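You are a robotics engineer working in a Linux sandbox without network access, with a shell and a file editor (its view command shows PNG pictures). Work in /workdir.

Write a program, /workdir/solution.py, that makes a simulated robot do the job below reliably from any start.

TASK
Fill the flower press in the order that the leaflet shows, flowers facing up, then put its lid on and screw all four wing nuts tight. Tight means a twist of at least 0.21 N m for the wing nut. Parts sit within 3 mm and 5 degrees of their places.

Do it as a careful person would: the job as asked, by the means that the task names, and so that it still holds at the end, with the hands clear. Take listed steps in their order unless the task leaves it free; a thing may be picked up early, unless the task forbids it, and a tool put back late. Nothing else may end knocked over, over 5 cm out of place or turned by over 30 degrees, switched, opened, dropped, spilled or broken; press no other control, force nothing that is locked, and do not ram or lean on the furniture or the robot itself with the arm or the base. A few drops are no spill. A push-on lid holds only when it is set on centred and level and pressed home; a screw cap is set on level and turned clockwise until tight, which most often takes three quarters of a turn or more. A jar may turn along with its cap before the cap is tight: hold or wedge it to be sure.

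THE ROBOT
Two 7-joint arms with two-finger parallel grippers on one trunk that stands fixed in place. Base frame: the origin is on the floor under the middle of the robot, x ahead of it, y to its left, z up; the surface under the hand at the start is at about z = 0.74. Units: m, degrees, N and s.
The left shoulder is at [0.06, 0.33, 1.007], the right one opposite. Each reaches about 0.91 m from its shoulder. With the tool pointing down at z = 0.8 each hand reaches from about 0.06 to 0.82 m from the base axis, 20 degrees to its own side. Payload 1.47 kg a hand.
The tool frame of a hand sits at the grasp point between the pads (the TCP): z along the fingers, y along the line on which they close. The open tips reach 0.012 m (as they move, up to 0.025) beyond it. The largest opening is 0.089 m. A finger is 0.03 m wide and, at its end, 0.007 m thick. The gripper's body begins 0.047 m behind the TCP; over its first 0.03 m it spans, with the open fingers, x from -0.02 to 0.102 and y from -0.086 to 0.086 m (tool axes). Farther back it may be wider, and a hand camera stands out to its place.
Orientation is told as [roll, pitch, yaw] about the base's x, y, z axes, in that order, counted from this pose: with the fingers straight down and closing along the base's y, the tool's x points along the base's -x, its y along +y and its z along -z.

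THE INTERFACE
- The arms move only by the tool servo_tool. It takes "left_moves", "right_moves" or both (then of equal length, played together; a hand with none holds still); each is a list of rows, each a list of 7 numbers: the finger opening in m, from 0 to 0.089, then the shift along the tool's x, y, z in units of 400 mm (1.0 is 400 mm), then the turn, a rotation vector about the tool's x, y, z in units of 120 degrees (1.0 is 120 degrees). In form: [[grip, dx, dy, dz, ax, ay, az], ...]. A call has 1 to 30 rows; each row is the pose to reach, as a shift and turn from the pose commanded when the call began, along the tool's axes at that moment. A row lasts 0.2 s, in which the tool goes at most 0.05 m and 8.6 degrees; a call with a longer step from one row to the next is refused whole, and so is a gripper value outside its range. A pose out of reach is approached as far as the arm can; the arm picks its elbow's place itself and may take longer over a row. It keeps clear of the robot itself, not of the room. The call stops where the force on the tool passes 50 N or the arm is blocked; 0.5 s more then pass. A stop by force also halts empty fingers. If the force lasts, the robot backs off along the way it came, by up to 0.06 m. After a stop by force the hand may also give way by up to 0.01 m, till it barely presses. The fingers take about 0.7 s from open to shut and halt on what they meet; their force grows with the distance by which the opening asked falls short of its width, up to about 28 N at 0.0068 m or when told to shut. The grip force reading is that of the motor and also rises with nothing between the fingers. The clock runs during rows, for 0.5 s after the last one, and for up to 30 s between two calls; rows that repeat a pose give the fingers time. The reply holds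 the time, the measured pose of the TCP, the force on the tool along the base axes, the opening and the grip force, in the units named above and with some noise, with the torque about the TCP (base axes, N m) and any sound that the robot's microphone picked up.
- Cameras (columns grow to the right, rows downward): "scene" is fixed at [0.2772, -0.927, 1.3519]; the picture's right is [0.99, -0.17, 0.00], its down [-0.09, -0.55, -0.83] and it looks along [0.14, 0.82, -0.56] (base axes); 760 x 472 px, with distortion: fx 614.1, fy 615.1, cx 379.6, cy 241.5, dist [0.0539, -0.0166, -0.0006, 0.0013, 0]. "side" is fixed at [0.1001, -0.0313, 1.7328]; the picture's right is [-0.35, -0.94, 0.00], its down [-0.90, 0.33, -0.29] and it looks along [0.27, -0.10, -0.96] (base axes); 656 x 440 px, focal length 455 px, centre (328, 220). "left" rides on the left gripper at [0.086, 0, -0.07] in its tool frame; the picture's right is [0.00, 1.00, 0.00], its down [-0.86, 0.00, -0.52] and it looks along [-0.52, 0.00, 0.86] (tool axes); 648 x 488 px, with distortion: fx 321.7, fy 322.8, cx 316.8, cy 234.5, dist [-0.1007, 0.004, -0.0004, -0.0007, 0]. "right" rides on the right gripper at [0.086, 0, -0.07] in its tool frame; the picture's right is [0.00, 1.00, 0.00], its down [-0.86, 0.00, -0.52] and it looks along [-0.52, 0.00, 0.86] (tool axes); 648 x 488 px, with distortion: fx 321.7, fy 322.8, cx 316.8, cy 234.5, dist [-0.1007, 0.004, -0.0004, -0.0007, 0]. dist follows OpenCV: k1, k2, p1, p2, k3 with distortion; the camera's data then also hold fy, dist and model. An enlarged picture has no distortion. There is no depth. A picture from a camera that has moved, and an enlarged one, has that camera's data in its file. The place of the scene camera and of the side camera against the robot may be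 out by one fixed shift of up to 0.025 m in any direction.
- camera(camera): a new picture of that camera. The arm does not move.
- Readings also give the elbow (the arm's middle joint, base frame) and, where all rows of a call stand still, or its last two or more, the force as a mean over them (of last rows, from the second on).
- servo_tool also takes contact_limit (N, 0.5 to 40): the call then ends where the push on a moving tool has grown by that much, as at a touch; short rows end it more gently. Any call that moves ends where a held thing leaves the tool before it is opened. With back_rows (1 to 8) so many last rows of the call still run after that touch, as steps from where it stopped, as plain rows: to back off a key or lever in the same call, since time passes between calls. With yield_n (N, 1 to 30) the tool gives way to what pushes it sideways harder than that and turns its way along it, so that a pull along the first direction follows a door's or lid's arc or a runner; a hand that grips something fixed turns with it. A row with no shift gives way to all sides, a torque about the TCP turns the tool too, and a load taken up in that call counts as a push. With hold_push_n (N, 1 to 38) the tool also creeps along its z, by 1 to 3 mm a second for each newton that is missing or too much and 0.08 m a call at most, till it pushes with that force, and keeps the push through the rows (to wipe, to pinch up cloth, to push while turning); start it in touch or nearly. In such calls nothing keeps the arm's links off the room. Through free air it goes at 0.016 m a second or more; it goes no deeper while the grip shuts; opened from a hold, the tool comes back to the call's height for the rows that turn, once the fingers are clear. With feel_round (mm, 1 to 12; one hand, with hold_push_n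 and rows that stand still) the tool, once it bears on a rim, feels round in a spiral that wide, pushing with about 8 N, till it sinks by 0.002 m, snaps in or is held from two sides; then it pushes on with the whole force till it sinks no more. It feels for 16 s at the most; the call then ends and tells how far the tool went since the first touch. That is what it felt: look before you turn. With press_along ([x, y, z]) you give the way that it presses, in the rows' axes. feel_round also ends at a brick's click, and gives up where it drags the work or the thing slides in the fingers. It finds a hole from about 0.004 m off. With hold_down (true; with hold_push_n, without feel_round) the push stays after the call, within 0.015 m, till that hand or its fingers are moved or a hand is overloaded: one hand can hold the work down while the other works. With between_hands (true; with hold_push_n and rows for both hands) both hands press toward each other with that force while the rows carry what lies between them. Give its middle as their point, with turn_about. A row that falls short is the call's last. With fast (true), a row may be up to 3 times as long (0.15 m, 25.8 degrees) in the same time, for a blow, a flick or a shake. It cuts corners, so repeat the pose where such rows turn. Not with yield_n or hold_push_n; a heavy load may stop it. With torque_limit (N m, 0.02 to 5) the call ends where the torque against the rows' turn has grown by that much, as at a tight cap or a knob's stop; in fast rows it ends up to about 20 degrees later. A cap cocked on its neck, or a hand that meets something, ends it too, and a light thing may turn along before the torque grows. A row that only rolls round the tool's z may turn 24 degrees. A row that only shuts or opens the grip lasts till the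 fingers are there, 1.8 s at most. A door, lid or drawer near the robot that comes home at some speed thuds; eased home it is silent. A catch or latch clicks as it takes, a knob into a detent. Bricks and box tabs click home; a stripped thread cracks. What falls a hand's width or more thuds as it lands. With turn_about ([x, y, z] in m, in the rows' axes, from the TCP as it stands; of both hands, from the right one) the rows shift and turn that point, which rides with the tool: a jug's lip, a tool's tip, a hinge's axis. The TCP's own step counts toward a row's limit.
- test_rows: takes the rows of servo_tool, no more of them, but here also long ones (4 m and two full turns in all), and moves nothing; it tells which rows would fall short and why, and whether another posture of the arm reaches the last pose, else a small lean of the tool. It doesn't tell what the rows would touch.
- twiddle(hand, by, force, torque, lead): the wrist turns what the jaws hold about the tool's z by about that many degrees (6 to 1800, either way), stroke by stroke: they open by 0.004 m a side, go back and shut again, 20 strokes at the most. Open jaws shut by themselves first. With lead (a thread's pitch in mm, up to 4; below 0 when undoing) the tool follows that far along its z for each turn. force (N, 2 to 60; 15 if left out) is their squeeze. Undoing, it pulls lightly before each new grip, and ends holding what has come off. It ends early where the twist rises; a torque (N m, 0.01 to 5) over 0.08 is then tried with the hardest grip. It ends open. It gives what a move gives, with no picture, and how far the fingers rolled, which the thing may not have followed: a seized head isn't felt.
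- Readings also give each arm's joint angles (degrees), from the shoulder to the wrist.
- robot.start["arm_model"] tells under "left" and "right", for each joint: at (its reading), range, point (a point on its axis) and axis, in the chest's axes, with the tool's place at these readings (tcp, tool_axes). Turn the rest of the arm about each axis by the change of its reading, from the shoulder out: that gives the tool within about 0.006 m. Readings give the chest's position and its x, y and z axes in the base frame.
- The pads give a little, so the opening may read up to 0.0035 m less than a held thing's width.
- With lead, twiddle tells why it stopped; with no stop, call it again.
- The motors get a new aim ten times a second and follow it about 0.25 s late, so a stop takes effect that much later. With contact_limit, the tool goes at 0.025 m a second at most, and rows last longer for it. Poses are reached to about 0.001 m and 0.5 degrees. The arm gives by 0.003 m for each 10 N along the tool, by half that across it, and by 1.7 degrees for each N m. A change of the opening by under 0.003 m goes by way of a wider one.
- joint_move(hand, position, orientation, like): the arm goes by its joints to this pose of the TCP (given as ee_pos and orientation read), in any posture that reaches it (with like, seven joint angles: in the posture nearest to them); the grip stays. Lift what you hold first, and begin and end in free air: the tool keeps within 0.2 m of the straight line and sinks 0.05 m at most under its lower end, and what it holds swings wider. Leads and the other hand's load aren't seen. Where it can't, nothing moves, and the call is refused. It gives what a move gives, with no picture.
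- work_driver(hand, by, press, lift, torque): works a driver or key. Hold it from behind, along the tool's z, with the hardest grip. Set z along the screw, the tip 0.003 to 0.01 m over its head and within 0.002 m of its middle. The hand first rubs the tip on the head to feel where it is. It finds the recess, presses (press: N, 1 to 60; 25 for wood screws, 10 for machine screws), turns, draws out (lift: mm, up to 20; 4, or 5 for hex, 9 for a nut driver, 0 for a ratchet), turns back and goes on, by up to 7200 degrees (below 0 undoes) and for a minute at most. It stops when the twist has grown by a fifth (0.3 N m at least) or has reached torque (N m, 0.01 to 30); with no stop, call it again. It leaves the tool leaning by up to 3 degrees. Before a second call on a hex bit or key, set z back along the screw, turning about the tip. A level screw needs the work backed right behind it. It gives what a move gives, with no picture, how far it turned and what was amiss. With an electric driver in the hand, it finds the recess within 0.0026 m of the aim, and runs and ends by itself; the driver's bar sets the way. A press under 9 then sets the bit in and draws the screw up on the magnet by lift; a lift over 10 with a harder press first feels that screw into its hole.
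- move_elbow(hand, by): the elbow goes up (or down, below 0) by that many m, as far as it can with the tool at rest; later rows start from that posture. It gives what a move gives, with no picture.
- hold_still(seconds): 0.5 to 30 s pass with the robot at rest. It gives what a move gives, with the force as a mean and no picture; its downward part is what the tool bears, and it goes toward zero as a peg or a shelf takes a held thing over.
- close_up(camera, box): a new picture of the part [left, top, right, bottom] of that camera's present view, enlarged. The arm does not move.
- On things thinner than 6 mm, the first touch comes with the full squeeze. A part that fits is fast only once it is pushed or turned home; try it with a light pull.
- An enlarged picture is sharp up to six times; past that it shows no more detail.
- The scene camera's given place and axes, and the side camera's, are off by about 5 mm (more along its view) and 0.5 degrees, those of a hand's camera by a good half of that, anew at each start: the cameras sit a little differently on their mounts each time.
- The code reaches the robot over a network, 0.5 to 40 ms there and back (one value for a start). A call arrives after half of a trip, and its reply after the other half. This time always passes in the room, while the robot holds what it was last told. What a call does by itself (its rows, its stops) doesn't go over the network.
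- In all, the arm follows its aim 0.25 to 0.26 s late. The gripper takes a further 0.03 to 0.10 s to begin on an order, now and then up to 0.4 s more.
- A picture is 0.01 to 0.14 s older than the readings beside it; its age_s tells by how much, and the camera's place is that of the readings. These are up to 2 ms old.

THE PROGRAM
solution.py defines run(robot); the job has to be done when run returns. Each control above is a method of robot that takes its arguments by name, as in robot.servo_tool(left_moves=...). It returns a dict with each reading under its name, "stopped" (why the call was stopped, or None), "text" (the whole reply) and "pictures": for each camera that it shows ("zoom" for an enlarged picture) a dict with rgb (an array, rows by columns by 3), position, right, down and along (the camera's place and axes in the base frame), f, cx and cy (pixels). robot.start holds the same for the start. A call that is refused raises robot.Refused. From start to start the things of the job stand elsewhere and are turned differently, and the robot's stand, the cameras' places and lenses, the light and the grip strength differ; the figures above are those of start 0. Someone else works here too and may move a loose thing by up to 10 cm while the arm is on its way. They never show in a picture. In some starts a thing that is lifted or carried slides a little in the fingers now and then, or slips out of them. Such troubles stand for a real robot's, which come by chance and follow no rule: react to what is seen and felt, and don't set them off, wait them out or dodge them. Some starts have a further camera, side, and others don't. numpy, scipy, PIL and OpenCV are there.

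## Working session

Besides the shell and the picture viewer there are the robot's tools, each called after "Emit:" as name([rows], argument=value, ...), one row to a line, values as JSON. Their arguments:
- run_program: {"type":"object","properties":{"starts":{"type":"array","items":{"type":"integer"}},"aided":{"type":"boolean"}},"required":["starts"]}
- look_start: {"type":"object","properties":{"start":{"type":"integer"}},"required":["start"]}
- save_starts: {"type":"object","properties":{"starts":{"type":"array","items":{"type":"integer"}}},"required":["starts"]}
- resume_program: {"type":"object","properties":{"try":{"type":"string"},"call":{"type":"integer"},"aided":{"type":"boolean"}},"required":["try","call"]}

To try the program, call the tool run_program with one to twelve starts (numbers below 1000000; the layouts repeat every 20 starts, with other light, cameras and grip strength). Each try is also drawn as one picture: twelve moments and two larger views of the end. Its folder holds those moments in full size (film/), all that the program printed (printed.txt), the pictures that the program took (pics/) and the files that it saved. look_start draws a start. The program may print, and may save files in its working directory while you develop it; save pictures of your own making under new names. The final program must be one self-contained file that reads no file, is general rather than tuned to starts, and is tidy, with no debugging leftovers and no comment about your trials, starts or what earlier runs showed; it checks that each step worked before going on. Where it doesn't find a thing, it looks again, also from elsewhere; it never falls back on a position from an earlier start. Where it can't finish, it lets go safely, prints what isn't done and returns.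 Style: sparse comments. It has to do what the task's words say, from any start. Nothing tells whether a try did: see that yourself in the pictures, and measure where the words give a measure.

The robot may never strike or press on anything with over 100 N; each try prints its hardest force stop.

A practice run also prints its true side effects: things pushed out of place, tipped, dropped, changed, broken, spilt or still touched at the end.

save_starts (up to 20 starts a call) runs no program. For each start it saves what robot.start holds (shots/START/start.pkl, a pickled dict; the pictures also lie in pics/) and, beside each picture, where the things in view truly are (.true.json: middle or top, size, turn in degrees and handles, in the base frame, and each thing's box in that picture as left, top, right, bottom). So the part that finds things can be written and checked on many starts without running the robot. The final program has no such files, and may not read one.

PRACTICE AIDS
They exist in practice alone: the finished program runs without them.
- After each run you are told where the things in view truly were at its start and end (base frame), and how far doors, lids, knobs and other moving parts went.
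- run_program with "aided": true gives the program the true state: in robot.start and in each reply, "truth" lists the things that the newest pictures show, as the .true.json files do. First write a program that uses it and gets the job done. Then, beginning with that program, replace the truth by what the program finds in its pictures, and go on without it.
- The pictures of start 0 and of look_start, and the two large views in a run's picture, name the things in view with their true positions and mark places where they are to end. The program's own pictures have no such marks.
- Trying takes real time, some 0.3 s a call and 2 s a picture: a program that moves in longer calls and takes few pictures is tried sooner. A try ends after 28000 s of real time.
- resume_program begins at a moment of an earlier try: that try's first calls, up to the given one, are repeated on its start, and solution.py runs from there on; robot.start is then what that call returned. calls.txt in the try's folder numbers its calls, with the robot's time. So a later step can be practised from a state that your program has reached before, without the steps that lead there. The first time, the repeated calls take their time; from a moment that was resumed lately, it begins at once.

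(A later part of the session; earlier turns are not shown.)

```bash
cd /workdir && sed -n 1,430p src/c_job.py
```

```text
@functools.cache
def hand_points(opening):
    """Points on the outside of a gripper, in its tool frame."""
    w = opening / 2
    profile = [(w, TIP), (w + FINGER, TIP), (w + 0.0135, 0.0145), (w + 0.018, -0.01), (0.053 + 0.75 * w, -0.039),
               (0.052, -0.06)]
    points = [(x, side * y, z) for a, b in zip(profile, profile[1:]) for y, z in np.linspace(a, b, 5)
              for x in np.linspace(-0.015, 0.015, 7) for side in (1, -1)]
    boxes = [((-0.02, -0.052, -0.06), (0.02, 0.052, -0.039)), ((-0.042, -0.052, -0.14), (0.042, 0.052, -0.06)),
             ((-0.063, -0.035, -0.13), (0, 0.035, -0.09)), ((0, -0.03, -0.11), (0.112, 0.03, -0.07)),
             ((-0.05, -0.055, -WRIST), (0.05, 0.055, -0.14))]
    for box in boxes:
        points += itertools.product(*(np.linspace(a, b, int((b - a) / 0.012) + 2) for a, b in zip(*box)))
    return np.array(points)


class Relief:
    """How high things stand round the press, on a grid of 1 mm in the frame of its base."""

    def __init__(self):
        x, y = np.mgrid[-350:401, -650:651] / 1000
        self.height = np.maximum(x - 0.16, 0) * 1.38 - PLATE - BOARD
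        self.height[(abs(x + 0.01) < 0.151) & (abs(y) < 0.401)] = -PLATE

    @staticmethod
    def cells(points):
        return tuple(np.clip(np.round(points[:, :2] * 1000) + (350, 650), 0, (750, 1300)).astype(int).T)

    def add(self, points):
        np.maximum.at(self.height, self.cells(points), points[:, 2])

    def block(self, top, half_x, half_y):
        self.add(top @ np.mgrid[-half_x:half_x:0.0006, -half_y:half_y:0.0006, :1].reshape(3, -1).T)

    def strew(self, points, height):
        """Add what is seen at these points, where nothing is known to stand."""
        seen = np.zeros(self.height.shape, bool)
        seen[self.cells(points)] = True
        seen = ndimage.maximum_filter(seen & (ndimage.maximum_filter(self.height, 9) <= -PLATE), 5)
        self.height[seen] = height

    def under(self, points):
        return self.height[self.cells(points)]


def pinched(tool, thing, axis):
    """The pose of a thing in the hand, once the fingers have centred it and turned this axis of it to theirs."""
    held = tool.inverse() @ thing
    across = held.R @ axis
    return Pose(held.p * (1, 0, 1), swing(across, np.sign(across[1]) * Y) @ held.R)


def pinched_nut(tool, nut):
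    return pinched(tool, nut, Y if tilt(nut) < 45 else X)


def away_from(spots, point):
    return [spot for spot in spots if np.hypot(*(spot - point)[:2]) > 0.03]


def edge_grip(side, slant, along=0.0):
    """A tool pose on the left or right edge of a sheet, in the sheet's frame."""
    R = rot(Z, -side * slant) @ np.array([X, side * Z, -side * Y]).T
    return Pose(vec(along, side * (SHEET_HALF - 0.012), 0) - TIP * R[:, 2], R)


def scoop(edge, depth, slant, dip, roll, gap):
    """A tool pose whose lower pad is this far below an edge (x outward) and reaches this far past it."""
    R = rot(Z, slant) @ rot(Y, -dip) @ np.array([-roll * Y, roll * Z, -X]).T
    contact = vec(0.015 * abs(np.sin(np.radians(slant))), 0, 0)
    return edge @ Pose(contact - R @ vec(0, -roll * gap, TIP - depth), R)


def leaning(tool, toward, degrees):
    """A tool pose tipped about its finger tips, so that the wrist moves this way."""
    R = rot(np.cross(Z, toward), degrees) @ tool.R
    return Pose(tool @ (TIP * Z) - TIP * R[:, 2], R)


def rolling(start, degrees, opening, rate):
    """Steps that turn a hand clockwise, following the thread."""
    return [(start.slid(0, 0, turn, PITCH * max(turn, 0) / 360), opening)
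            for turn in np.linspace(0, degrees, int(np.ceil(abs(degrees) / rate)) + 1)[1:]]


class Job:
    def __init__(self, robot):
        self.robot = robot
        self.arms = self.right, self.left = Arm(robot, "right"), Arm(robot, "left")
        self.driver = self.base = None
        self.stack, self.fetcher, self.sheet_out = 0.0, {}, False
        self.spots, self.tried = [], []
        self.survey_offsets = itertools.cycle((0.02, 0.1, -0.04))
        self.wings, self.turned, self.twists = {}, dict.fromkeys(CORNERS, 0.0), dict.fromkeys(CORNERS, 0.0)
        # These are kept in the frame of the press's base.
        self.holders, self.standing, self.lid, self.clutter, self.relief = [], [], None, np.zeros((0, 3)), None

    def other(self, arm):
        return self.left if arm is self.right else self.right

    def nearest(self, point):
        return min(self.arms, key=lambda arm: np.linalg.norm(point - arm.shoulder))

    def use(self, arm):
        self.other(arm).park()
        return arm

    def let_go(self):
        """Set down what the hands hold, and lift them clear."""
        self.wings = {}
        for arm in self.arms:
            with contextlib.suppress(self.robot.Refused):
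                holding = arm.opening == 0 and arm.width > 0.001
                if holding:
                    arm.touch(0.3, 3, 0.005)
                if holding or arm.aim.p[2] < 0.88:
                    arm.grip(min(arm.width + 0.015, OPEN))
                    arm.attempt(arm.aim.slid(0, 0, z=-0.025), step=0.006, contact_limit=6)
                    arm.attempt(arm.aim + max(0.92 - arm.aim.p[2], 0.05) * Z, step=0.02)

    def retry(self, step, *arguments, tries=3):
        for left in reversed(range(tries)):
            try:
                return step(*arguments)
            except (Trouble, self.robot.Refused):
                if not left:
                    raise
                self.let_go()

    def find_press(self):
        for arm in self.arms:
            arm.wake()
        for arm, x, y in (self.right, 0.33, -0.15), (self.right, 0.45, -0.05), (self.left, 0.38, 0.15):
            self.base = find_base(self.use(arm).look(vec(x + 0.17, y, TABLE), vec(x, y, 1.19), roll=30))
            if self.base:
                return
        raise Trouble("the press was not found")

    def gauge(self, arm):
        """Calibrate a hand's camera on the base of the press, whose height is found by touch."""
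        self.use(arm)
        centre, s = self.base.p, arm.side
        eyes = (-0.17, 0.03 * s, 0.27), (-0.02, 0.12 * s, 0.29), (0, 0, 0.26), (-0.03, -0.08 * s, 0.34)
        views = [arm.look(centre, centre + eye, 0.1, roll) for eye, roll in zip(eyes, (30, 110, 190, 260))]
        base = calibrate(views, self.base, 5)[1]
        above = Pose(base @ vec(-0.03, 0.03 * s, TIP + 0.008), down(180))
        if arm.reaches(above + 0.05 * Z):
            arm.travel(above, 0.9, opening=0)
            if not arm.touch(0.018):
                raise Trouble("the base of the press was not felt")
            base.p[2] = arm.pose.p[2] - TIP
            arm.move(arm.aim + 0.1 * Z)
        else:
            base.p[2] = centre[2]
        arm.correction, arm.base = calibrate(views, base, 0.2)
        arm.balance, self.base = colour_balance(views, arm.base), arm.base

    def read_order(self):
        arm, centre = self.use(self.right), self.base.p
        for eye in (-0.08, 0, 0.36), (-0.05, -0.08, 0.32), (-0.14, 0.06, 0.4):
            order = read_leaflet(arm.look(centre + (0.29, 0, 0.12), centre + eye, roll=30), arm.base)
            if order:
                return [kind for flower in order for kind in ("card", flower)]
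        raise Trouble("the leaflet could not be read")

    def overhead(self, arm):
        """A picture of the press from straight above, by which its place is brought up to date."""
        view = self.use(arm).look(arm.base.p, arm.base.p + 0.27 * Z, 0.11)
        base, agreed = locate(view, arm.base, BOLT_TIPS, 0.008, 2.5, 0.0005)
        shift = arm.base.inverse() @ base
        if agreed > 0.4 + 40 * np.linalg.norm(shift.p):
            for each in self.arms:
                each.base = each.base @ shift
        return view

    def map_out(self):
        """Note how high things stand; wood or brass that is not accounted for counts as a nut."""
        self.relief = relief = Relief()
        relief.block(Pose(self.stack * Z), 0.0685, 0.0685)
        for corner in CORNERS:
            bolt = vec(*np.multiply(corner, BOLT_AT), BOLT_HEIGHT + 0.002)
            relief.block(Pose(bolt * (1.12, 1.12, 0)), 0.0165, 0.0165)
            relief.block(Pose(bolt), 0.005, 0.005)
            if corner in self.wings:
                relief.block(Pose(bolt + 0.012 * Z, rot(Z, self.wings[corner] - self.base.yaw)), 0.017, 0.009)
        for spot in self.holders:
            relief.block(Pose(spot + 0.004 * Z), 0.011, 0.025)
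        for spot in self.standing:
            relief.block(Pose(spot + 0.113 * Z), 0.007, 0.063)
        if self.lid:
            relief.block(self.lid + 0.001 * Z, 0.0685, 0.0685)
            relief.block(self.lid + 0.017 * Z, 0.011, 0.057)
        relief.strew(self.clutter, 0.008)

    def clears(self, arm, tool, opening):
        points = arm.base.inverse() @ tool @ hand_points(opening)
        return (points[:, 2] > self.relief.under(points)).all()

    def fits(self, arm, tool, opening):
        """Whether the hand reaches this pose from above without touching anything."""
        return self.clears(arm, tool, opening) and arm.reaches(tool) and arm.reaches(tool + 0.05 * Z)

    def untried(self, tool):
        return not any(np.allclose(tool.R, other.R, atol=0.1) and np.allclose(tool.p, other.p, atol=0.005)
                       for other in self.tried)

    def find_plates(self, first, shape, edge, wanted):
        """Plates that lie anywhere round the press, as (arm, pose of the plate's top, close views of it)."""
        for arm in first, self.other(first):
            area = self.use(arm).base.slid(0, 0.22 * arm.side, z=-PLATE)
            views = [arm.look(area.p, area @ vec(*eye)) for eye in ((-0.02, 0, 0.42), (-0.14, 0, 0.41))]
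            for agreed, rough in hunt(views, shape, edge, area, (0.2, 0.25), 60000):
                if agreed > 0.5 and wanted(arm.base.inverse() @ rough):
                    eyes = (0, 0, 0.3), (-0.15, 0.08 * arm.side, 0.26), (-0.08, -0.15 * arm.side, 0.26)
                    near = [arm.look(rough.p, rough.p + eye, radius) for eye, radius in zip(eyes, (0.16, 0.11, 0.11))]
                    agreed, plate = hunt(near, shape, edge, Pose((*rough.p[:2], area.p[2])), 0.02, 10000, rough)[0]
                    if agreed > 0.7 and wanted(arm.base.inverse() @ plate):
                        yield arm, plate, near

    # The sheets

    def see_sheets(self, arm, kinds, count):
        """The poses of the sheets of these kinds that stand on this arm's side."""
        area, sheets = self.use(arm).base.slid(0, 0.26 * arm.side, z=-PLATE), []
        for eye in (-0.22, 0, 0.37), (-0.17, 0.06 * arm.side, 0.37), (-0.26, -0.04 * arm.side, 0.35):
            view = arm.look(area @ vec(-0.04, 0, 0.06), area @ vec(*eye), 0.19, roll=45)
            seen = find_sheets(view, area, (0.16, 0.15, 0))
            for kind, sheet in seen:
                self.fetcher[kind], spot = arm, (arm.base.inverse() @ sheet.p) * (1, 1, 0)
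                self.holders, self.standing = (away_from(spots, spot) + [spot] for spots in (self.holders, self.standing))
            sheets = max(sheets, [sheet for kind, sheet in seen if kind in kinds], key=len)
            if len(sheets) >= count:
                break
        return sheets

    def take_stock(self, order):
        self.lid = self.find_lid()
        for arm in self.arms:
            self.see_sheets(arm, order, 3)
        for kind in set(order) - set(self.fetcher):
            raise Trouble(f"no {kind} is seen in a holder")

    def tilted_place(self, arm, thickness):
        """The line on which a sheet's far edge is set down, and the sheet's pose as it gets there."""
        hinge = arm.base.slid(0, -arm.side * (SHEET_HALF - 0.002), z=self.stack)
        return hinge, hinge @ Pose(R=rot(X, 25 * arm.side)) @ Pose((0, arm.side * SHEET_HALF, thickness / 2))

    def sheet_grip(self, arm, sheet):
        """A tool pose at the outer edge of a standing sheet, such that the press is in reach too."""
        place = self.tilted_place(arm, 0)[1]
        ways = [(22, 0), (26, 0), (26, -0.01), (30, -0.01), (30, -0.02), (34, -0.02)]
        if arm.base.p[1] * arm.side <= 0:
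            ways = [(8, 0), (14, 0), (14, -0.01)] + ways
        return sheet @ min((edge_grip(arm.side, *way) for way in ways),
                           key=lambda grip: max(REACH, arm.stretch(sheet @ grip), arm.stretch(place @ grip)))

    def pluck_sheet(self, arm, sheet):
        """Pinch a standing sheet and lift it; its pose in the hand."""
        grasp = self.sheet_grip(arm, sheet)
        arm.fly(arm.within_reach(Pose(grasp.p * (1, 1, 0) + HIGH * Z, grasp.R)), (-35, 20, 10, 115, 50, 100, -142))
        arm.move(Pose(grasp.p * (1, 1, 0) + (sheet.p[2] + 0.085) * Z, grasp.R), opening=0.026)
        arm.move(grasp, step=0.005, rest=1, contact_limit=6)
        self.sheet_out = True
        arm.grip(0)
        arm.check_grip(0.0005, 0.005)
        held = pinched(arm.pose, sheet, Z)
        self.standing = away_from(self.standing, arm.base.inverse() @ sheet.p)
        arm.move(arm.aim + 0.04 * Z, step=0.01)
        return held

    def scoops(self, top, thickness):
        """Ways to get a finger under a loose sheet, as (merit, arm, its pose in the hand, edge, two tool poses)."""
        places = [(turn, along) for turn in range(0, 360, 90) for along in (0, 0.02, -0.02)]
        places += [(turn, 0) for turn in range(45, 360, 90)]
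        for (turn, along), slant, roll, arm in itertools.product(places, (0, 15, -15, 30, -30), (1, -1), self.arms):
            local = Pose(R=rot(Z, turn)).slid((SHEET_HALF + FLAT) / 2 ** 0.5 if turn % 90 else SHEET_HALF, along)
            edge = (arm.base @ top @ local).slid(0, 0, z=-thickness)
            for depth, dip in itertools.product((0.012, 0.008, 0.005, 0.0035), (0, 12, 22, 30, 37, 44)):
                tool = scoop(edge, depth, slant, dip, roll, 0.012 if dip else 0.009)
                outside = tool + (depth + 0.006) * edge.R[:, 0]
                if all(self.fits(arm, pose + -0.0005 * Z, 0.024) for pose in (tool, outside)):
                    if self.untried(tool):
                        held = scoop(local, depth, slant, 0, roll, 0).inverse()
                        yield depth / (1 + abs(slant) / 30), arm, held, edge, outside, tool
                    break

    def scoop_sheet(self, top, thickness, turns):
        """Pinch a loose sheet by a raised edge and lift it; the arm, and the sheet's pose in the hand."""
        self.map_out()
        ways = list(self.scoops(top, thickness))
        if not ways:
            self.draw_to_edge(top, thickness)
            raise Trouble("a loose sheet has no edge that a finger gets under")
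        _, arm, held, edge, outside, tool = max(
            ways, key=lambda way: way[0] * (1.6 if self.layable(*way[1:3], thickness, turns) else 1))
        self.tried.append(tool)
        self.use(arm).park()
        arm.travel(outside + 0.03 * Z, 0.98, opening=0.024)
        arm.move(outside + 0.003 * Z, step=0.005, contact_limit=4)
        arm.settle(outside, 0.0008, 3, step=0.003)
        arm.attempt(tool, step=0.002, rest=1, contact_limit=4)
        arm.grip(0)
        arm.check_grip(0.0005, 0.019)
        # The sheet swings up about its far edge until it lies flat between the pads.
        span, normal = 2 * SHEET_HALF * edge.R[:, 0], edge.R[:, 2]
        arm.move(arm.aim + (swing(normal, tool.R @ held.R[:, 2]) @ span - span), step=0.006)
        arm.move(arm.within_reach(arm.aim + (HIGH - arm.aim.p[2]) * Z), step=0.03)
        arm.check_grip(0.0005, 0.005)
        return arm, held

    def drag(self, start, goal):
        """Move a lying sheet with two finger tips on its margins; the poses are in the base's frame."""
        self.map_out()
        for arm, turn in itertools.product((self.driver, self.other(self.driver)), (0, 180, 90, 270)):
            first, last = (arm.base @ Pose(pose.p + TIP * Z, down(pose.yaw + turn)) for pose in (start, goal))
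            if all(self.fits(arm, pose + 0.015 * Z, 0.07) for pose in (first, last)):
                self.use(arm).travel(first + 0.035 * Z, 0.93, opening=0.07)
                arm.touch(0.05, 2, 0.003)
                shift = (last.p - first.p) * (1, 1, 0)
                arm.press(3, [(Pose(arm.aim.p + k * shift, rot(Z, k * wrap(goal.yaw - start.yaw)) @ arm.aim.R), 0.07)
                              for k in np.linspace(-0.1, 1.05, 30).clip(0, 1)])
                arm.move(arm.aim + 0.1 * Z)
                return

    def draw_to_edge(self, top, thickness):
        """Drag a sheet to where it juts out over the board's edge."""
        def cost(goal):
            swept = np.concatenate([SHEET[:, 0] @ goal.R.T + p for p in np.linspace(top.p, goal.p, 12)])
            return np.linalg.norm(goal.p - top.p) + 5 * np.mean(self.relief.under(swept) > -PLATE)

        x, y, _ = top.p
        spots = (0.115, y), (-0.135, y), (x, 0.375 * np.sign(y)), (0, 0.375 * np.sign(y)), (0.08, 0.375 * np.sign(y))
        goals = [Pose((*spot, thickness - PLATE), rot(Z, top.yaw - wrap(top.yaw, 90))) for spot in spots]
        for goal in sorted(goals, key=cost):
            if self.untried(goal) and any(self.scoops(goal, thickness)):
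                self.tried.append(goal)
                self.drag(top, goal)
                return

    def hover(self, arm, thickness):
        return self.tilted_place(arm, thickness)[1] + vec(0, 0.007 * arm.side, 0.057 - self.stack / 2)

    def carry_sheet(self, arm, held, thickness):
        """Take a sheet to above the press, and tip it face up on the first part of the way."""
        start, hover = (arm.aim @ held).p, self.hover(arm, thickness)
        ways = [Pose(start + (hover.p - start) * (0.2, share, 1) + 0.015 * X, hover.R) for share in (0.35, 0.5, 0.7)]
        ways = [tool for tool in (way @ held.inverse() for way in ways) if arm.stretch(tool) < REACH]
        arm.move(*ways[:1], hover @ held.inverse())

    def see_in_hand(self, arm, held, thickness):
        watcher = self.other(arm)
        frame = watcher.base @ arm.base.inverse() @ arm.pose
        face = (frame @ held).slid(0, 0, z=thickness / 2)
        for eye in (-0.05, -0.14 * arm.side, 0.25), (-0.12, -0.1 * arm.side, 0.24), (0.03, -0.15 * arm.side, 0.24):
            view = watcher.look(face.p, face.p + eye, 0.12, roll=60)
            for spread in (0.02, 0.014, 14), (0.056, 0.04, 45):
                seen, agreed = locate(view, scan(view, face, SHEET, spread, 0.002, any_edge)[0][1], SHEET, 0.003, 3)
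                if agreed > 0.65:
                    return frame.inverse() @ seen.slid(0, 0, z=-thickness / 2)
        raise Trouble("the sheet is not seen in the hand")

    def layable(self, arm, held, thickness, turns):
        """The first of these turns of a held sheet in which this arm can lay it, as its pose in the hand."""
        for turn in turns:
            grip = (held @ turn).inverse()
            along, across, _ = grip @ (TIP * Z)
            tool = self.tilted_place(arm, thickness)[1] @ grip
            if (abs(along) < 0.026 and 0.036 < arm.side * across < 0.0545 and grip.R[0, 0] > 0.75
                    and arm.stretch(tool) < REACH + 0.01 and self.clears(arm, tool, thickness)):
                return held @ turn
        return None

    def meeting(self, giver, held, thickness):
        """Where a held sheet is offered, face up, and the grip by which the other hand takes it."""
        taker, hold = self.other(giver), held.inverse()
        slants = sorted((0, 14, 22, 28), key=lambda slant: not self.layable(
            taker, edge_grip(taker.side, slant).inverse(), thickness, TURNS[:1]))
        for turn in TURNS:
            grip = turn @ edge_grip(taker.side, slants[0])
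            sheet = Pose((0.45, 0, 0.97), rot(Z, 90 - heading(giver.side * (grip.R - hold.R)[:, 2])))
            if np.linalg.norm(grip.p - hold.p) > 0.095 and (sheet @ hold).R[0, 2] > -0.5:
                return sheet, grip
        raise Trouble("a sheet cannot be handed over")

    def hand_over(self, giver, held, thickness):
        """Pass a sheet to the other hand, which takes it by the middle of an edge; its pose in that hand."""
        taker = self.other(giver)
        taker.park()
        offer = self.meeting(giver, held, thickness)[0] @ held.inverse()
        giver.fly(offer + 0.08 * Z, (-10, 0, 10, 100, 80, 90, 0))
        giver.move(offer, rest=1)
        held = self.see_in_hand(giver, held, thickness)
        sheet, grip = self.meeting(giver, held, thickness)
        giver.move(sheet @ held.inverse(), rest=1)
        sheet = taker.base @ giver.base.inverse() @ giver.pose @ held
        taker.move((sheet @ grip).slid(0, 0, z=-0.07) + 0.13 * Z, (sheet @ grip).slid(0, 0, z=-0.04), opening=0.026)
        taker.move(sheet @ grip, step=0.005, rest=1, contact_limit=6)
        taker.grip(0)
        taker.check_grip(0.0005, 0.005)
        giver.grip(0.026)
        giver.move(giver.aim.slid(0, 0, z=-0.06), step=0.015)
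        giver.park()
        return pinched(taker.pose, sheet, Z)

    def put_in(self, arm, held, thickness, turns):
        """Lay a held sheet in the press, passing it from hand to hand until the grip allows that; the arm that did."""
        self.clutter = self.clutter[:0]
        self.map_out()
        for _ in range(8):
            ready = self.layable(arm, held, thickness, turns)
            if not ready:
                arm, held = self.other(arm), self.hand_over(arm, held, thickness)
                turns = max(turns, TURNS, key=len)
                continue
            hover = self.hover(arm, thickness) @ ready.inverse()
            arm.travel(hover, arm.aim.p[2])
            held = self.see_in_hand(arm, ready, thickness)
            if self.layable(arm, held, thickness, TURNS[:1]) and self.lay_sheet(arm, held, thickness):
                return arm
        raise Trouble("a sheet does not go into the press")

    def lay_sheet(self, arm, held, thickness):
        """Set the sheet's far edge down between the bolts, then lower the near edge on one finger."""
        s = arm.side
        hinge, tilted = self.tilted_place(arm, thickness)
        clear = s * 0.007 * Y
        tool = tilted @ held.inverse()
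        arm.move(tool + clear + 0.04 * Z)
```

```bash
cd /workdir && sed -n 431,842p src/c_job.py
```

```text
        if not arm.attempt(tool + clear + 0.005 * Z, step=0.005, contact_limit=4):
            arm.check_grip(0.0005, 0.005)
            return False
        arm.move(tool + 0.003 * Z, step=0.003)
        arm.move(tool, step=0.002)
        self.lower_edge(arm, hinge, thickness)
        arm.move(arm.aim + s * 0.01 * Y, step=0.002)
        arm.move(arm.aim + vec(0, s * 0.01, 0.03), step=0.015)
        arm.move(arm.aim + 0.12 * Z)
        return True

    def lower_edge(self, arm, hinge, thickness):
        s, start = arm.side, arm.aim.R
        pointing = hinge.R @ rot(X, 50 * s) @ (-s * Y)
        turn = turn_of(start.T @ np.array([hinge.R[:, 0], np.cross(pointing, hinge.R[:, 0]), pointing]).T)
        last = np.degrees(max(0.0097 - self.stack, 0.0037) / (2 * SHEET_HALF))
        lower, steps = -np.sign(start[2, 1]), []
        along, reach, _ = rot(X, -25 * s) @ (hinge.inverse() @ (arm.aim @ (TIP * Z)))
        overlap = 2 * SHEET_HALF - s * reach
        for k in np.linspace(0, 1, 13)[1:]:
            R = start @ rot(turn, min(1, 1.5 * k) * np.linalg.norm(turn))
            edge = hinge @ (rot(X, s * (25 + (last - 25) * k)) @ vec(along, 2 * s * SHEET_HALF, 0))
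            opening = thickness + (0.018 - thickness) * min(1, 2 * k)
            tip = edge + unit(R[:, 2] * (0, 1, 1)) * (overlap + (0.003 - overlap) * k)
            steps.append((Pose(tip - R @ vec(0, lower * opening / 2, TIP), R), opening))
        arm.play(steps)

    def see_top(self, arm, kind, height, least):
        """Check that this kind of sheet lies on top, and put it straight if need be."""
        for _ in range(3):
            view = self.overhead(arm)
            sheet, agreed = locate(view, arm.base.slid(0, 0, z=height), SHEET, 0.006, 10, 0.0005)
            if agreed < least or kind_of(view, sheet) != kind:
                raise Trouble(f"the {kind} does not lie face up in the press")
            off = arm.base.inverse() @ sheet
            if np.hypot(*off.p[:2]) < 0.003 and abs(off.yaw) < 4:
                return
            self.drag(off, Pose(height * Z))
        raise Trouble(f"the {kind} lies off its place")

    def retrieve_sheet(self, kind, thickness, turns):
        """Pick up a sheet that has got loose; the arm and its pose in the hand, or None if none lies about."""
        def loose(top):
            return tilt(top) < 80 and (tilt(top) > 4 or np.linalg.norm(top.p - (self.stack + thickness) * Z) > 0.0045)

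        for arm, top, views in self.find_plates(self.fetcher[kind], SHEET, brown_edge if kind == "card" else white_edge, loose):
            faces = {kind_of(view, top) for view in views}
            if kind in faces or faces == {None}:
                self.clutter = arm.base.inverse() @ clutter_round(views[0], top, Pose((*top.p[:2], arm.base.p[2] - 0.003)))
                top, face = arm.base.inverse() @ top, Pose() if kind in faces else OVER
                arm, held = self.scoop_sheet(top.slid(0, 0, wrap(top.yaw, 90) - top.yaw), thickness,
                                             [face @ turn for turn in turns])
                return arm, held @ face
        return None

    def place_sheet(self, kind, count, thickness):
        arm, height = self.fetcher[kind], self.stack + thickness
        turns = TURNS + [OVER @ turn for turn in TURNS] if kind == "card" else TURNS[:1]
        standing = self.see_sheets(arm, [kind], count)
        if len(standing) >= (count if self.sheet_out else 1):
            taken = arm, self.pluck_sheet(arm, max(standing, key=lambda sheet: sheet.p[0]))
            self.carry_sheet(*taken, thickness)
        else:
            taken = self.retrieve_sheet(kind, thickness, turns)
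        if taken:
            arm = self.other(self.put_in(*taken, thickness, turns))
        self.see_top(arm, kind, height, 0.63 if taken else 0.56)

    def add_sheet(self, kind, count):
        thickness = CARD if kind == "card" else BLOTTER
        self.sheet_out, self.tried = False, []
        self.retry(self.place_sheet, kind, count, thickness, tries=10)
        self.stack += thickness

    # The lid

    def find_lid(self):
        for arm, top, views in self.find_plates(self.left, RIM, brown_edge, lambda top: np.linalg.norm(top.p) > 0.012):
            return arm.base.inverse() @ along_bar(views, top)
        raise Trouble("the lid was not found")

    def lid_plan(self, lid):
        """An arm, and a pose of its hand on the lid that reaches both the lid and the press."""
        for lean, arm, flip in itertools.product((0, 8, -8, 15, -15, 22, -22), self.arms, (90, -90)):
            grip = leaning(Pose((0, 0, TIP + 0.003 + 0.015 * np.sin(np.radians(abs(lean)))), down(flip)), Y, lean)
            for place in (arm.base.slid(0, 0, turn, self.stack + PLATE) for turn in (0, 180)):
                if arm.reaches((lid + 0.05 * Z) @ grip) and arm.reaches((place + 0.04 * Z) @ grip):
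                    return arm, grip, place
        raise Trouble("the lid is out of reach")

    def take_lid(self):
        rough, self.lid = self.lid or self.find_lid(), None
        arm = self.use(self.lid_plan(self.base @ rough)[0])
        lid = arm.base @ rough
        if tilt(rough) < 3 and abs(rough.p[2]) < 0.004:
            level = Pose((*lid.p[:2], arm.base.p[2]), rot(Z, lid.yaw))
            lid, agreed = locate(arm.look(level.p, level.p + 0.27 * Z, 0.11), level, RIM, 0.012, 8, 0.0015, wood_edge)
            if agreed < 0.5:
                raise Trouble("the lid is no longer where it was")
        arm, grip, place = self.lid_plan(lid)
        self.use(arm).travel((lid + 0.035 * lid.R[:, 2]) @ grip, 0.93, opening=0.045)
        arm.move(lid @ grip, step=0.005, rest=1, contact_limit=6)
        arm.grip(0)
        arm.check_grip(0.013, 0.02)
        held = pinched(arm.pose, lid, X)
        arm.move(arm.aim + 0.03 * Z, step=0.006)
        return arm, held, place

    def lower_lid(self, arm, held, place):
        for doubt in 0.0025, 0, 0, 0:
            arm.travel((place + 0.035 * Z) @ held.inverse(), 0.86, rest=2)
            seen, agreed = follow_slide(arm.picture(), arm.pose, held, HELD_LID)
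            if agreed > 0.45 and np.linalg.norm(seen.p - held.p) > doubt:
                held = seen
                arm.move((place + 0.035 * Z) @ held.inverse())
            arm.settle((place + (BOLT_HEIGHT - self.stack + 0.003) * Z) @ held.inverse())
            arm.touch(BOLT_HEIGHT - self.stack + 0.006, 5, 0.002)
            if (arm.pose @ held).p[2] > place.p[2] + 0.003:
                arm.press(10, [(arm.aim, 0)] * 15)
            arm.check_grip(0.013, 0.02)
            if (arm.pose @ held).p[2] < place.p[2] + 0.003:
                return
        raise Trouble("the lid does not go over the bolts")

    def lid_is_on(self):
        view, top = self.overhead(self.driver), self.driver.base.slid(0, 0, z=self.stack + PLATE)
        return locate(view, top, RIM, 0.002, 1, 0.0005, wood_edge)[1] > 0.7

    def add_lid(self):
        if not self.lid_is_on():
            arm, held, place = self.take_lid()
            self.lower_lid(arm, held, place)
            arm.grip(0.045)
            arm.move(arm.aim + 0.08 * Z)
            if not self.lid_is_on():
                raise Trouble("the lid does not lie level on the press")
        self.lid = Pose((self.stack + PLATE) * Z)

    # The nuts

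    def survey(self, back):
        """Note where nuts may be, the likeliest first, and all else that stands on the board."""
        found, clutter = [], []
        for arm, y in (self.left, 0.28), (self.driver, 0), (self.right, -0.28):
            area = arm.base.slid(-0.025, y)
            view = self.use(arm).look(area.p, area @ vec(-back, 0, 0.4))
            spots, warm = brass_spots(view, area.slid(0, 0, z=-0.003), (0.172, 0.18))
            warm = arm.base.inverse() @ warm
            clutter.append(warm[(np.abs(warm).max(1) > 0.08) & (warm[:, 0] > -0.185)])
            for score, spot in spots:
                if np.abs(self.base.inverse() @ spot).max() < 0.07:
                    spot = spot + (view.camera.p - spot) * 0.035 / (view.camera.p - spot)[2]
                found.append((score, spot))
        plain, doubtful, self.clutter = [], [], np.concatenate(clutter)
        for _, spot in sorted(found, key=lambda pair: -pair[0]):
            known, local = plain + doubtful + [self.bolt(corner) for corner in self.wings], self.base.inverse() @ spot
            if all(np.linalg.norm((spot - other)[:2]) > 0.018 for other in known):
                on_holder = (np.abs(self.holders - local) < (0.013, 0.028, 1)).all(1).any()
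                (doubtful if on_holder or np.abs(local).max() < 0.082 else plain).append(spot)
        self.spots = plain or doubtful[:6]

    def see_nut(self, arm, spot):
        above = self.use(arm).look(spot, spot + 0.26 * Z, 0.04)
        roomy = unit((arm.shoulder + vec(0.42, -0.08 * arm.side, 0) - spot) * (1, 1, 0))
        sides = [rot(Z, turn) @ roomy for turn in (0, 60, -60)]
        sides.sort(key=lambda side: np.abs(self.base.inverse() @ (spot + 0.035 * side))[:2].max() < PLATE_HALF)
        for side in sides[:2]:
            nut, match = fit_nut([above, arm.look(spot, spot + 0.22 * Z + 0.14 * side, 0.035)], spot)
            if not 0.4 < match < 0.65:
                break
        if match < 0.65:
            raise Trouble("no nut is seen where one was expected")
        if tilt(nut) < 6:
            nut = Pose(nut @ NUT_MIDDLE - NUT_MIDDLE, rot(Z, nut.yaw))
        grounds = arm.base.p[2] + vec(-PLATE - BOARD, -PLATE, self.stack + PLATE)
        gap = min(grounds - (nut @ np.concatenate(NUT))[:, 2].min(), key=abs)
        return nut + gap * (abs(gap) < 0.003) * Z

    def free_spots(self, near):
        grid = np.mgrid[-0.13:0.1:0.02, -0.36:0.37:0.02, -PLATE:0].reshape(3, -1).T
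        around = np.array([(x, y, 0) for radius in (0.012, 0.025, 0.04) for x, y in circle(0, 0, radius, 24)])
        spots = [self.base @ spot for spot in grid if self.relief.under(spot + around).max() <= -PLATE]
        return sorted((spot for spot in spots if 0.36 < np.hypot(*(spot - self.driver.shoulder)[:2]) < 0.62),
                      key=lambda spot: np.linalg.norm(spot - near))

    def driver_grips(self, nut):
        """Grips that bring a nut on: (tool pose, opening, attitude to put it down in, or None if it is ready)."""
        if tilt(nut) < 45:
            for off, flip in itertools.product((0, 10, -10), (0, 180)):
                yield nut @ Pose((0, 0, TIP + 0.0098), down(flip + off)), 0.011, None
            return
        # A lying nut is pinched across its wing tips with the corners of the fingers, and tipped up in the air.
        level = Pose(nut @ WING_TIPS, rot(Z, heading(nut.R[:, 2])))
        wings = level.R[:, 0]
        if -0.3 < wings @ unit((self.driver.shoulder - nut.p) * (1, 1, 0)) < 0.5 and (nut.p + 0.22 * wings)[0] > 0.32:
            R = rot(Y, 55) @ DOWN
            attitude = rot(level.R[:, 1], -min(86, tilt(nut) - 10)) @ nut.R
            yield level @ Pose(-R @ vec(-0.013, 0, TIP - 0.002), R), 0.038, attitude

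    def moving_grips(self, arm, nut):
        """Grips that only serve to take a nut to a better place."""
        if tilt(nut) > 45:
            level = Pose(nut @ WING_TIPS, rot(Z, heading(nut.R[:, 2])))
            for lean, shift, flip in itertools.product((0, 15, 25), (0, 0.01, -0.01), (0, 180)):
                tool = level @ Pose((shift, 0, TIP - 0.0025), down(flip))
                yield leaning(tool, level.R[:, 0] * np.sign(-shift or 1), lean), 0.038, nut.R
            return
        leans = [(arm.shoulder - nut.p, lean) for lean in (0, 4, 8, 14, 20, 26)]
        leans += [(nut.p - self.base.p, lean) for lean in (10, 20)]
        for (off, shift), (toward, lean), flip in itertools.product(
                itertools.product((0, 10, -10, 30, -30), (0, 0.012, -0.012)), leans, (0, 180)):
            tool = nut @ Pose(R=down(flip + off)) @ Pose((shift, 0, -TIP - 0.0108))
            yield leaning(tool, toward, lean), 0.011 if abs(off) < 20 else 0.023, rot(Z, nut.yaw)

    def place_for(self, arm, held, opening, attitude, near):
        """Where to put a held nut down so that the driving hand can go on with it."""
        shape = np.concatenate([*NUT, held.inverse() @ hand_points(opening)]) @ attitude.T
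        for spot, turn in itertools.product(self.free_spots(near), (0, 30, -30, 60, -60, 90, -90, 135, -135, 180)):
            place = Pose(spot - shape[:, 2].min() * Z, rot(Z, turn) @ attitude)
            settled = place if tilt(place) > 60 else Pose(spot, rot(Z, place.yaw))
            if (self.fits(arm, place @ held.inverse() + 0.001 * Z, opening)
                    and any(self.fits(self.driver, tool + 0.001 * Z, width) for tool, width, _ in self.driver_grips(settled))):
                return place
        return None

    def nut_plan(self, nut, seer):
        """An arm, its pose and opening at the nut, and where it puts the nut down (None: on a bolt)."""
        middle = nut @ NUT_MIDDLE
        self.clutter = self.clutter[np.hypot(*(self.clutter - seer.base.inverse() @ middle).T[:2]) > 0.022]
        self.map_out()
        ways = [(seer, self.driver_grips(nut))] * (seer is self.driver)
        ways += [(arm, self.moving_grips(arm, nut)) for arm in (seer, self.other(seer))]
        for arm, grips in ways:
            for tool, opening, attitude in grips:
                if self.untried(tool) and self.fits(arm, tool + 0.0005 * Z, opening):
                    if attitude is None:
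                        return arm, tool, opening, None
                    place = self.place_for(arm, pinched_nut(tool, nut), opening, attitude, middle)
                    if place:
                        return arm, tool, opening, place
        raise Trouble("a nut lies where no hand can take it")

    def pick_nut(self, arm, tool, opening, nut):
        self.tried.append(tool)
        self.use(arm).travel(tool + 0.02 * Z, 0.9, opening=opening)
        arm.move(tool + 0.003 * Z, step=0.005, contact_limit=6)
        arm.settle(tool, 0.0008, 3, step=0.003)
        if tilt(nut) > 105:
            arm.touch(0.002, 1.5)
        arm.grip(0)
        arm.check_grip(*((0.001, 0.005) if tilt(nut) < 45 else (0.024, 0.033)))
        held = pinched_nut(arm.pose, nut)
        self.tried = []
        arm.move(arm.aim + 0.02 * Z, step=0.008)
        return held

    def put_nut(self, arm, held, place, opening):
        arm.travel(place @ held.inverse() + 0.008 * Z, 0.85)
        arm.touch(0.012, 2)
        arm.grip(opening)
        arm.move(arm.aim + 0.03 * Z, step=0.008)
        self.spots.insert(0, place @ NUT_MIDDLE)

    def take_nut(self):
        """Bring a nut upright into the driving hand, by way of a free spot if need be; its pose in the hand and before."""
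        if not self.spots:
            self.survey(next(self.survey_offsets))
        for _ in range(8):
            if not self.spots:
                break
            spot = self.spots.pop(0)
            seer = self.driver if self.driver.reaches(Pose(spot + 0.08 * Z, down(180))) else self.nearest(spot)
            nut = self.see_nut(seer, spot)
            arm, tool, opening, place = self.nut_plan(nut, seer)
            held = self.pick_nut(arm, tool, opening, nut)
            if place is None:
                return held, nut
            self.put_nut(arm, held, place, opening)
        raise Trouble("no further nut could be taken")

    def bolt(self, corner):
        return self.driver.base @ vec(*np.multiply(corner, BOLT_AT), BOLT_HEIGHT)

    def see_bolts(self):
        """Note from above which bolts bear a nut, and how its wings stand."""
        view = self.overhead(self.driver)
        seen = {corner: nut_on_bolt(view, self.driver.base, corner) for corner in CORNERS}
        self.wings = {corner: yaw for corner, yaw in seen.items() if yaw is not None}

    def start_nut(self, held, bolt):
        """Set the held nut on a bolt and turn it; whether the thread has taken it."""
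        arm = self.driver
        R = down(heading(bolt - arm.shoulder) + 180 * arm.side + 135)
        above = Pose(bolt + 0.005 * Z - R @ held.p, R)
        arm.travel(above + 0.008 * Z, 0.85)
        arm.settle(above, 0.0006, step=0.004, contact_limit=6)
        if arm.touch(0.013):
            arm.press(4)
            first = arm.pose.p[2]
            arm.press(4, rolling(arm.aim, 260, 0, 14), torque_limit=0.15)
            if first - arm.pose.p[2] > 0.0004:
                return True
        # A nut that has caught the thread makes a light pull feel the weight of the press.
        low = arm.aim
        arm.move(low + 0.004 * Z, step=0.001)
        arm.wait(1.5)
        caught = arm.force[2] < -1.3
        if caught:
            arm.move(low, step=0.001)
        return caught

    def seat_nut(self, corner):
        self.see_bolts()
        if corner not in self.wings:
            held, origin = self.take_nut()
            if self.start_nut(held, self.bolt(corner)):
                self.leave()
            else:
                self.put_nut(self.driver, held, origin, 0.011)
            self.see_bolts()
        if corner not in self.wings:
            raise Trouble("a nut does not take the thread")

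    def nut_grip(self, corner):
        height = TIP + 0.009 - PITCH * self.turned[corner] / 360
        return Pose(self.bolt(corner) + height * Z, down(self.wings[corner]))

    def visit(self, corner):
        """Bring the open fingers down beside the wings of a nut on its bolt."""
        arm = self.use(self.driver)
        if corner not in self.wings:
            self.see_bolts()
        if corner not in self.wings:
            raise Trouble("a nut is no longer seen on its bolt")
        grip = min((self.nut_grip(corner).slid(0, 0, turn) for turn in (0, 180)),
                   key=lambda grip: abs(arm.twist(grip) - arm.twist(arm.aim, arm.last_joint)) + 360 * (not arm.reaches(grip)))
        arm.travel(grip + 0.008 * Z, grip.p[2] + 0.035, opening=0.03)
        arm.move(grip, step=0.004, contact_limit=6)

    def leave(self):
        self.driver.grip(0.03)
        self.driver.move(self.driver.aim + 0.035 * Z)

    def stroke(self, corner, degrees, opening, torque, rate):
        """Turn a nut by this much at most, with a new grip if the wrist needs one."""
        arm = self.driver
        grip, wound = Pose(self.nut_grip(corner).p, arm.aim.R), -arm.side * arm.last_joint
        steps = [(grip, arm.opening)]
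        if wound > 0 and wound + degrees > 110:
            steps = [(arm.aim, 0.048), (grip, 0.048)] + rolling(grip, -180, 0.048, 22.5)
            grip, wound = steps[-1][0], wound - 180
        steps += [(grip, opening)] * (steps[-1][1] != opening) + rolling(grip, min(degrees, 115 - wound), opening, rate)
        arm.play(steps + steps[-1:], torque_limit=torque)
        self.turned[corner] += (grip.yaw - arm.pose.yaw + 20) % 360 - 20
        self.wings[corner] = arm.pose.yaw
        arm.check_grip(0.001, 0.012)

    def run_down(self, corner, total):
        """Spin a nut down until it has turned this far in all, or bears; a loose grip does not drag the press."""
        self.visit(corner)
        stops = 0
        while self.turned[corner] < total - 10 and stops < 2:
            self.stroke(corner, min(total - self.turned[corner], 180), SLOT, 0.15, RATE)
            stops = stops + 1 if self.driver.stopped else 0
        self.leave()

    def firm_up(self, corner):
        """Turn a nut on in small steps until it resists twice running; whether it did so at once."""
        self.visit(corner)
        twists = []
        while len(twists) < 6 and not (len(twists) > 1 and min(twists[-2:]) > TORQUE):
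            self.stroke(corner, 5 if self.twists[corner] > 0.18 else 12, 0, 0.7, 8)
            self.twists[corner] = 1.0 if self.driver.stopped else self.driver.moment[2]
            twists.append(self.twists[corner])
        self.leave()
        return min(twists) > TORQUE

    def tighten(self):
        """Tighten crosswise, a little at a time so that the lid stays level, until a round finds all nuts tight."""
        self.see_bolts()
        for total, corner in itertools.product((1640, 1750), CORNERS):
            self.retry(self.run_down, corner, total)
        for _ in range(15):
            if all([self.retry(self.firm_up, corner) for corner in CORNERS]):
                return
        raise Trouble("the nuts do not get tight")

    def do(self):
        self.find_press()
        self.driver = self.nearest(self.base.p)
        for arm in self.driver, self.other(self.driver):
            self.retry(self.gauge, arm)
        order = self.read_order()
        self.retry(self.take_stock, order)
        for k, kind in enumerate(order):
            self.add_sheet(kind, order[k:].count(kind))
        self.retry(self.add_lid, tries=6)
        for corner in CORNERS:
            self.retry(self.seat_nut, corner, tries=12)
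            self.retry(self.run_down, corner, 1440)
        self.tighten()
        for arm in self.arms:
            arm.park()


def run(robot):
    job = Job(robot)
    try:
        job.do()
    except (Trouble, robot.Refused) as trouble:
        print("Not done:", trouble)
        job.let_go()
```

```bash
cd /workdir && cat dev/drop2.py dev/hooks.py dev/opts.py dev/spy.py lg.py show.py; ls runs/027_start123 runs/027_start123/film | head -40
```

```text
# own practice drops: open the fingers somewhere on the way, then let the real recovery work
PLAN = []
_carry0, _grip0 = Job.carry_sheet, Job.sheet_grip
def carry_sheet(job, arm, held, th):
    f = PLAN.pop() if PLAN else None
    if f is None or f > 1: return _carry0(job, arm, held, th)
    rec = []; arm.play = lambda steps, **k: rec.extend(steps) or True
    _carry0(job, arm, held, th); del arm.play
    n = int(round(f * len(rec)))
    if n: arm.play(rec[:n])
    log('DROP f %.2f' % f, fmt(arm.aim @ held))
    arm.grip(0.03); arm.move(arm.aim @ Pose((0, 0, -0.04)), step=0.04); arm.grip(0)
    raise Trouble('own drop')
def sheet_grip(job, arm, sheet):
    if PLAN and PLAN[-1] > 1: log('OFFSET GRIP'); return sheet @ edge_grip(arm.side, 14, 0.036)
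    return _grip0(job, arm, sheet)
Job.carry_sheet, Job.sheet_grip = carry_sheet, sheet_grip
_scoop0 = Job.scoop_sheet
def scoop_sheet(job, top, th, turns):
    c = job.base @ top.p
    log('   LOOSE rel', np.round(top.p * 1000), 'yaw %.0f tilt %.0f' % (top.yaw, tilt(top)), '| truth', tline(lambda t: np.linalg.norm(t['centre'] - c) < .02, job.base.p))
    return _scoop0(job, top, th, turns)
Job.scoop_sheet = scoop_sheet
def MAIN(robot):
    job = Job(robot); rng = np.random.default_rng(int(abs(sum(robot.start['left_ee_pos']) * 1e4)))
    job.find_press(); job.driver = job.nearest(job.base.p)
    for arm in job.driver, job.other(job.driver): job.gauge(arm)
    order = ['card', 'pansy', 'card', 'fern', 'card', 'marigold']
    job.take_stock(order)
    n = rng.choice([0, 0, 1, 1, 2, 3]); log('N', n)
    for k in range(n + 2):
        if k >= n: PLAN[:] = [rng.choice([0, 2, rng.uniform(0, .3), rng.uniform(0, 1), rng.uniform(0, 1), rng.uniform(0, 1)])]
        job.add_sheet(order[k], order[k:].count(order[k]))


# ---- dev hooks
import pickle, time
np.set_printoptions(precision=4, suppress=True, linewidth=220)
LOG = open('log.txt', 'w')
def log(*a): print(*a, file=LOG, flush=True)
class Spy:
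    def __init__(s, robot):
        s.r = robot; s.start = robot.start; s.Refused = robot.Refused; s.n = 0; s.tag = ''; s.meta = []; s.last = robot.start
        s.truth = robot.start.get('truth', [])
    def __getattr__(s, name):
        f = getattr(s.r, name)
        def call(**kw):
            try: r = f(**kw)
            except s.Refused as e:
                log('REFUSED', name, str(e)[:200]); raise
            s.n += 1; s.last = {**s.last, **r}
            ex = [l for l in r['text'].split('\n') if not l.startswith(('time', 'left_', 'right_', 'chest', 'left joints', 'right joints', 'stopped')) and 'times;' not in l and l]
            if name in ('close_up', 'camera'): ex = []
            if r.get('stopped') or ex: log('  #%d t%.0f' % (s.n, s.last['time']), (r.get('stopped') or '')[:60], str(ex)[:250] if ex else '')
            if r.get('pictures'):
                s.truth = r.get('truth', [])
                for k, p in r['pictures'].items():
                    s.meta.append(dict(n=s.n, tag=s.tag, key=k, cam=kw.get('camera'), pic={a: b for a, b in p.items() if a != 'rgb'}, reply={a: b for a, b in s.last.items() if a not in ('pictures', 'text', 'arm_model')}, fresh='time' in r))
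                pickle.dump(s.meta, open('meta.pkl', 'wb'))
            return r
        return call
    def q(s, n): return np.round(s.last[n + '_joint angles']).astype(int)
def things(truth, word): return [t for t in truth if word in t['name']]
QUIET = ('other', 'do', 'nearest', 'use', 'find_plates', 'scoops', 'layable', 'clears', 'untried', 'map_out', 'meeting', 'fits', 'free_spots', 'driver_grips', 'moving_grips', 'place_for', 'retry', 'tilted_place', 'bolt', 'nut_grip', 'hover', 'stroke', 'lower_edge', 'lid_plan', 'visit', 'leave')
LOUD = ('calibrate', 'fit_nut', 'follow_slide')
MAIN = None
PEEK = ('start_nut', 'put_nut')

# ---- dev spy: wraps Job methods for logging
import traceback, functools
_run = run
SP = [None]
def fmt(v):
    if isinstance(v, Pose): return 'P(%.1f,%.1f,%.1f|%s)' % (*v.p * 1000, ','.join('%.1f' % a for a in turn_of(v.R)))
    if isinstance(v, Arm): return v.name
    if isinstance(v, View): return 'view'
    if isinstance(v, (tuple, list)): return '(' + ' '.join(map(fmt, v)) + ')'
    if isinstance(v, (float, np.floating)): return '%.4g' % v
    return str(v)
def tline(word, origin=None):
    S = SP[0]
    o = np.zeros(3) if origin is None else origin
    return ' | '.join('%s %d,%d,%d y%d t%d' % (t['name'].split()[0][:4] if 'blot' in t['name'] else t['name'].split()[-1][:4], *np.round((vec(*t['centre']) - o) * 1000), t['yaw'], t['tilt']) for t in S.truth if word(t))
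def stack():
    S = SP[0]; b = things(S.truth, 'base')
    if b:
        c = vec(*b[0]['centre']); c[2] = 0.757
        log('   TRUTH', b[0]['centre'], b[0]['yaw'], tline(lambda t: np.hypot(*(vec(*t['centre']) - c)[:2]) < 0.09 and 'board' not in t['name'] and 'base' not in t['name'], c))
DEPTH = [0]
def wrapm(cls, name, after=None, tag=True):
    f = getattr(cls, name) if cls else globals()[name]
    @functools.wraps(f)
    def g(*a, **k):
        S = SP[0]; old = S.tag
        if cls and tag: S.tag = name
        DEPTH[0] += 1
        try: r = f(*a, **k)
        except Trouble as e:
            log('TROUBLE in', name, e, 'q', S.q('left'), S.q('right')); raise
        finally: S.tag = old; DEPTH[0] -= 1
        log(' ' * DEPTH[0] + '#%d t%.0f' % (S.n, S.last['time']), name, fmt(a[1:] if cls else ()), '->', fmt(r))
        if after: after(*a)
        return r
    setattr(cls, name, g) if cls else globals().__setitem__(name, g)
for n in [n for n in vars(Job) if not n.startswith('_') and callable(getattr(Job, n)) and n not in QUIET]:
    wrapm(Job, n, (lambda *a: stack()) if n in ('see_top', 'see_bolts', 'lid_is_on') else (lambda *a: log('   TRUTH', tline(lambda t: 'nut' in t['name']))) if n == 'see_nut' else (lambda s, *a: log('   spots', np.round(np.array(s.spots)[:, :2] * 1000).astype(int).tolist() if s.spots else [])) if n == 'survey' else None)
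def peek(name):
    f = getattr(Job, name)
    def g(s, *a, **k):
        S = SP[0]
        if AIDED[0]:
            old = S.tag; S.tag = 'peek_' + name; arm = a[0] if isinstance(a[0], Arm) else s.driver
            S.camera(camera=arm.name); S.tag = old
            held = [v for v in a if isinstance(v, Pose)]
            if held:
                e = arm.pose @ held[0]; lid = 'lid' in name; p = e @ (vec(0, 0, 0.0035) if lid else NUT_MIDDLE)
                log('   HELD', name, 'yaw %.0f tilt %.0f:' % (e.yaw, tilt(e)), tline(lambda t: ('lid' if lid else 'nut') in t['name'] and np.linalg.norm(t['centre'] - p) < 0.05, p))
            else: stack()
        return f(s, *a, **k)
    setattr(Job, name, g)
AIDED = [False]
for n in PEEK: peek(n)
_press = Arm.press
def press(s, force, *a, **k):
    z = s.pose.p[2]; f = s.force; _press(s, force, *a, **k); log('     press z %.1f -> %.1f' % (1000 * z, 1000 * s.pose.p[2]), 'xy', s.pose.p[:2], 'F', f, s.force, 'M', s.moment)
Arm.press = press
_stroke = Job.stroke
def stroke(s, *a, **k):
    t0 = s.turned[a[0]]; r = _stroke(s, *a, **k); A = s.driver; log('        stroke %.0f' % (s.turned[a[0]] - t0), np.round(A.pose.p * 1000, 1), 'F', A.force, 'Mz', A.moment[2], 'q7', A.last_joint, 'w %.1f' % (A.width * 1000)); return r
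Job.stroke = stroke
for n in LOUD: wrapm(None, n)
_fly, _settle = Arm.fly, Arm.settle
def fly(s, goal, posture):
    _fly(s, goal, posture); log('     fly', s.name, 't%.0f' % SP[0].last['time'], SP[0].q(s.name), 'err %.1f' % (1000 * np.linalg.norm(s.pose.p - goal.p)))
def settle(s, goal, *a, **k):
    n = SP[0].n; _settle(s, goal, *a, **k); log('     settle', SP[0].n - n, np.round((s.pose.p - goal.p) * 1000, 1), SP[0].q(s.name), 'F', s.force)
Arm.fly, Arm.settle = fly, settle
def run(robot):
    t0 = time.time(); S = SP[0] = Spy(robot); AIDED[0] = 'truth' in robot.start
    try: (MAIN or _run)(S)
    except Exception: log(traceback.format_exc()); print('EXC', traceback.format_exc()[-300:])
    log('END t%.0f real %.0f calls %d' % (S.last['time'], time.time() - t0, S.n))
import sys,re
# compact view of stroke lines
out=[];cur=[]
for l in open(sys.argv[1]):
    m=re.match(r'\s+stroke (\S+) .*Mz (\S+) q7 (\S+) w (\S+)',l)
    if m: cur.append('%s:%s/%s'%(m[1],m[2],m[4])); continue
    if cur and ('run_down' in l or 'firm_up' in l): l=l.rstrip()+'   '+' '.join(cur)+'\n'; cur=[]
    if re.search(sys.argv[2] if len(sys.argv)>2 else '.',l): print(l.rstrip()[:260])
import sys; from ds import *
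run,tags,cols,scale=sys.argv[1],sys.argv[2].split(','),int(sys.argv[3]),float(sys.argv[4])
M=[m for r in run.split(',') for m in load('runs/'+r) if m['tag'] in tags]
if len(sys.argv)>5: M=eval('M[%s]'%sys.argv[5])
sheet([pic(m)['rgb'] for m in M],'v/a.png',cols,scale,['%s %d'%(m['tag'],m['n']) for m in M])
runs/027_start123:
calls.txt
film
film.png
log.txt
meta.pkl
pics
printed.txt
solution.py

runs/027_start123/film:
00_0s.png
01_20s.png
02_42s.png
03_79s.png
04_101s.png
05_125s.png
06_149s.png
07_179s.png
08_211s.png
09_270s.png
10_319s.png
11_372s.png
```

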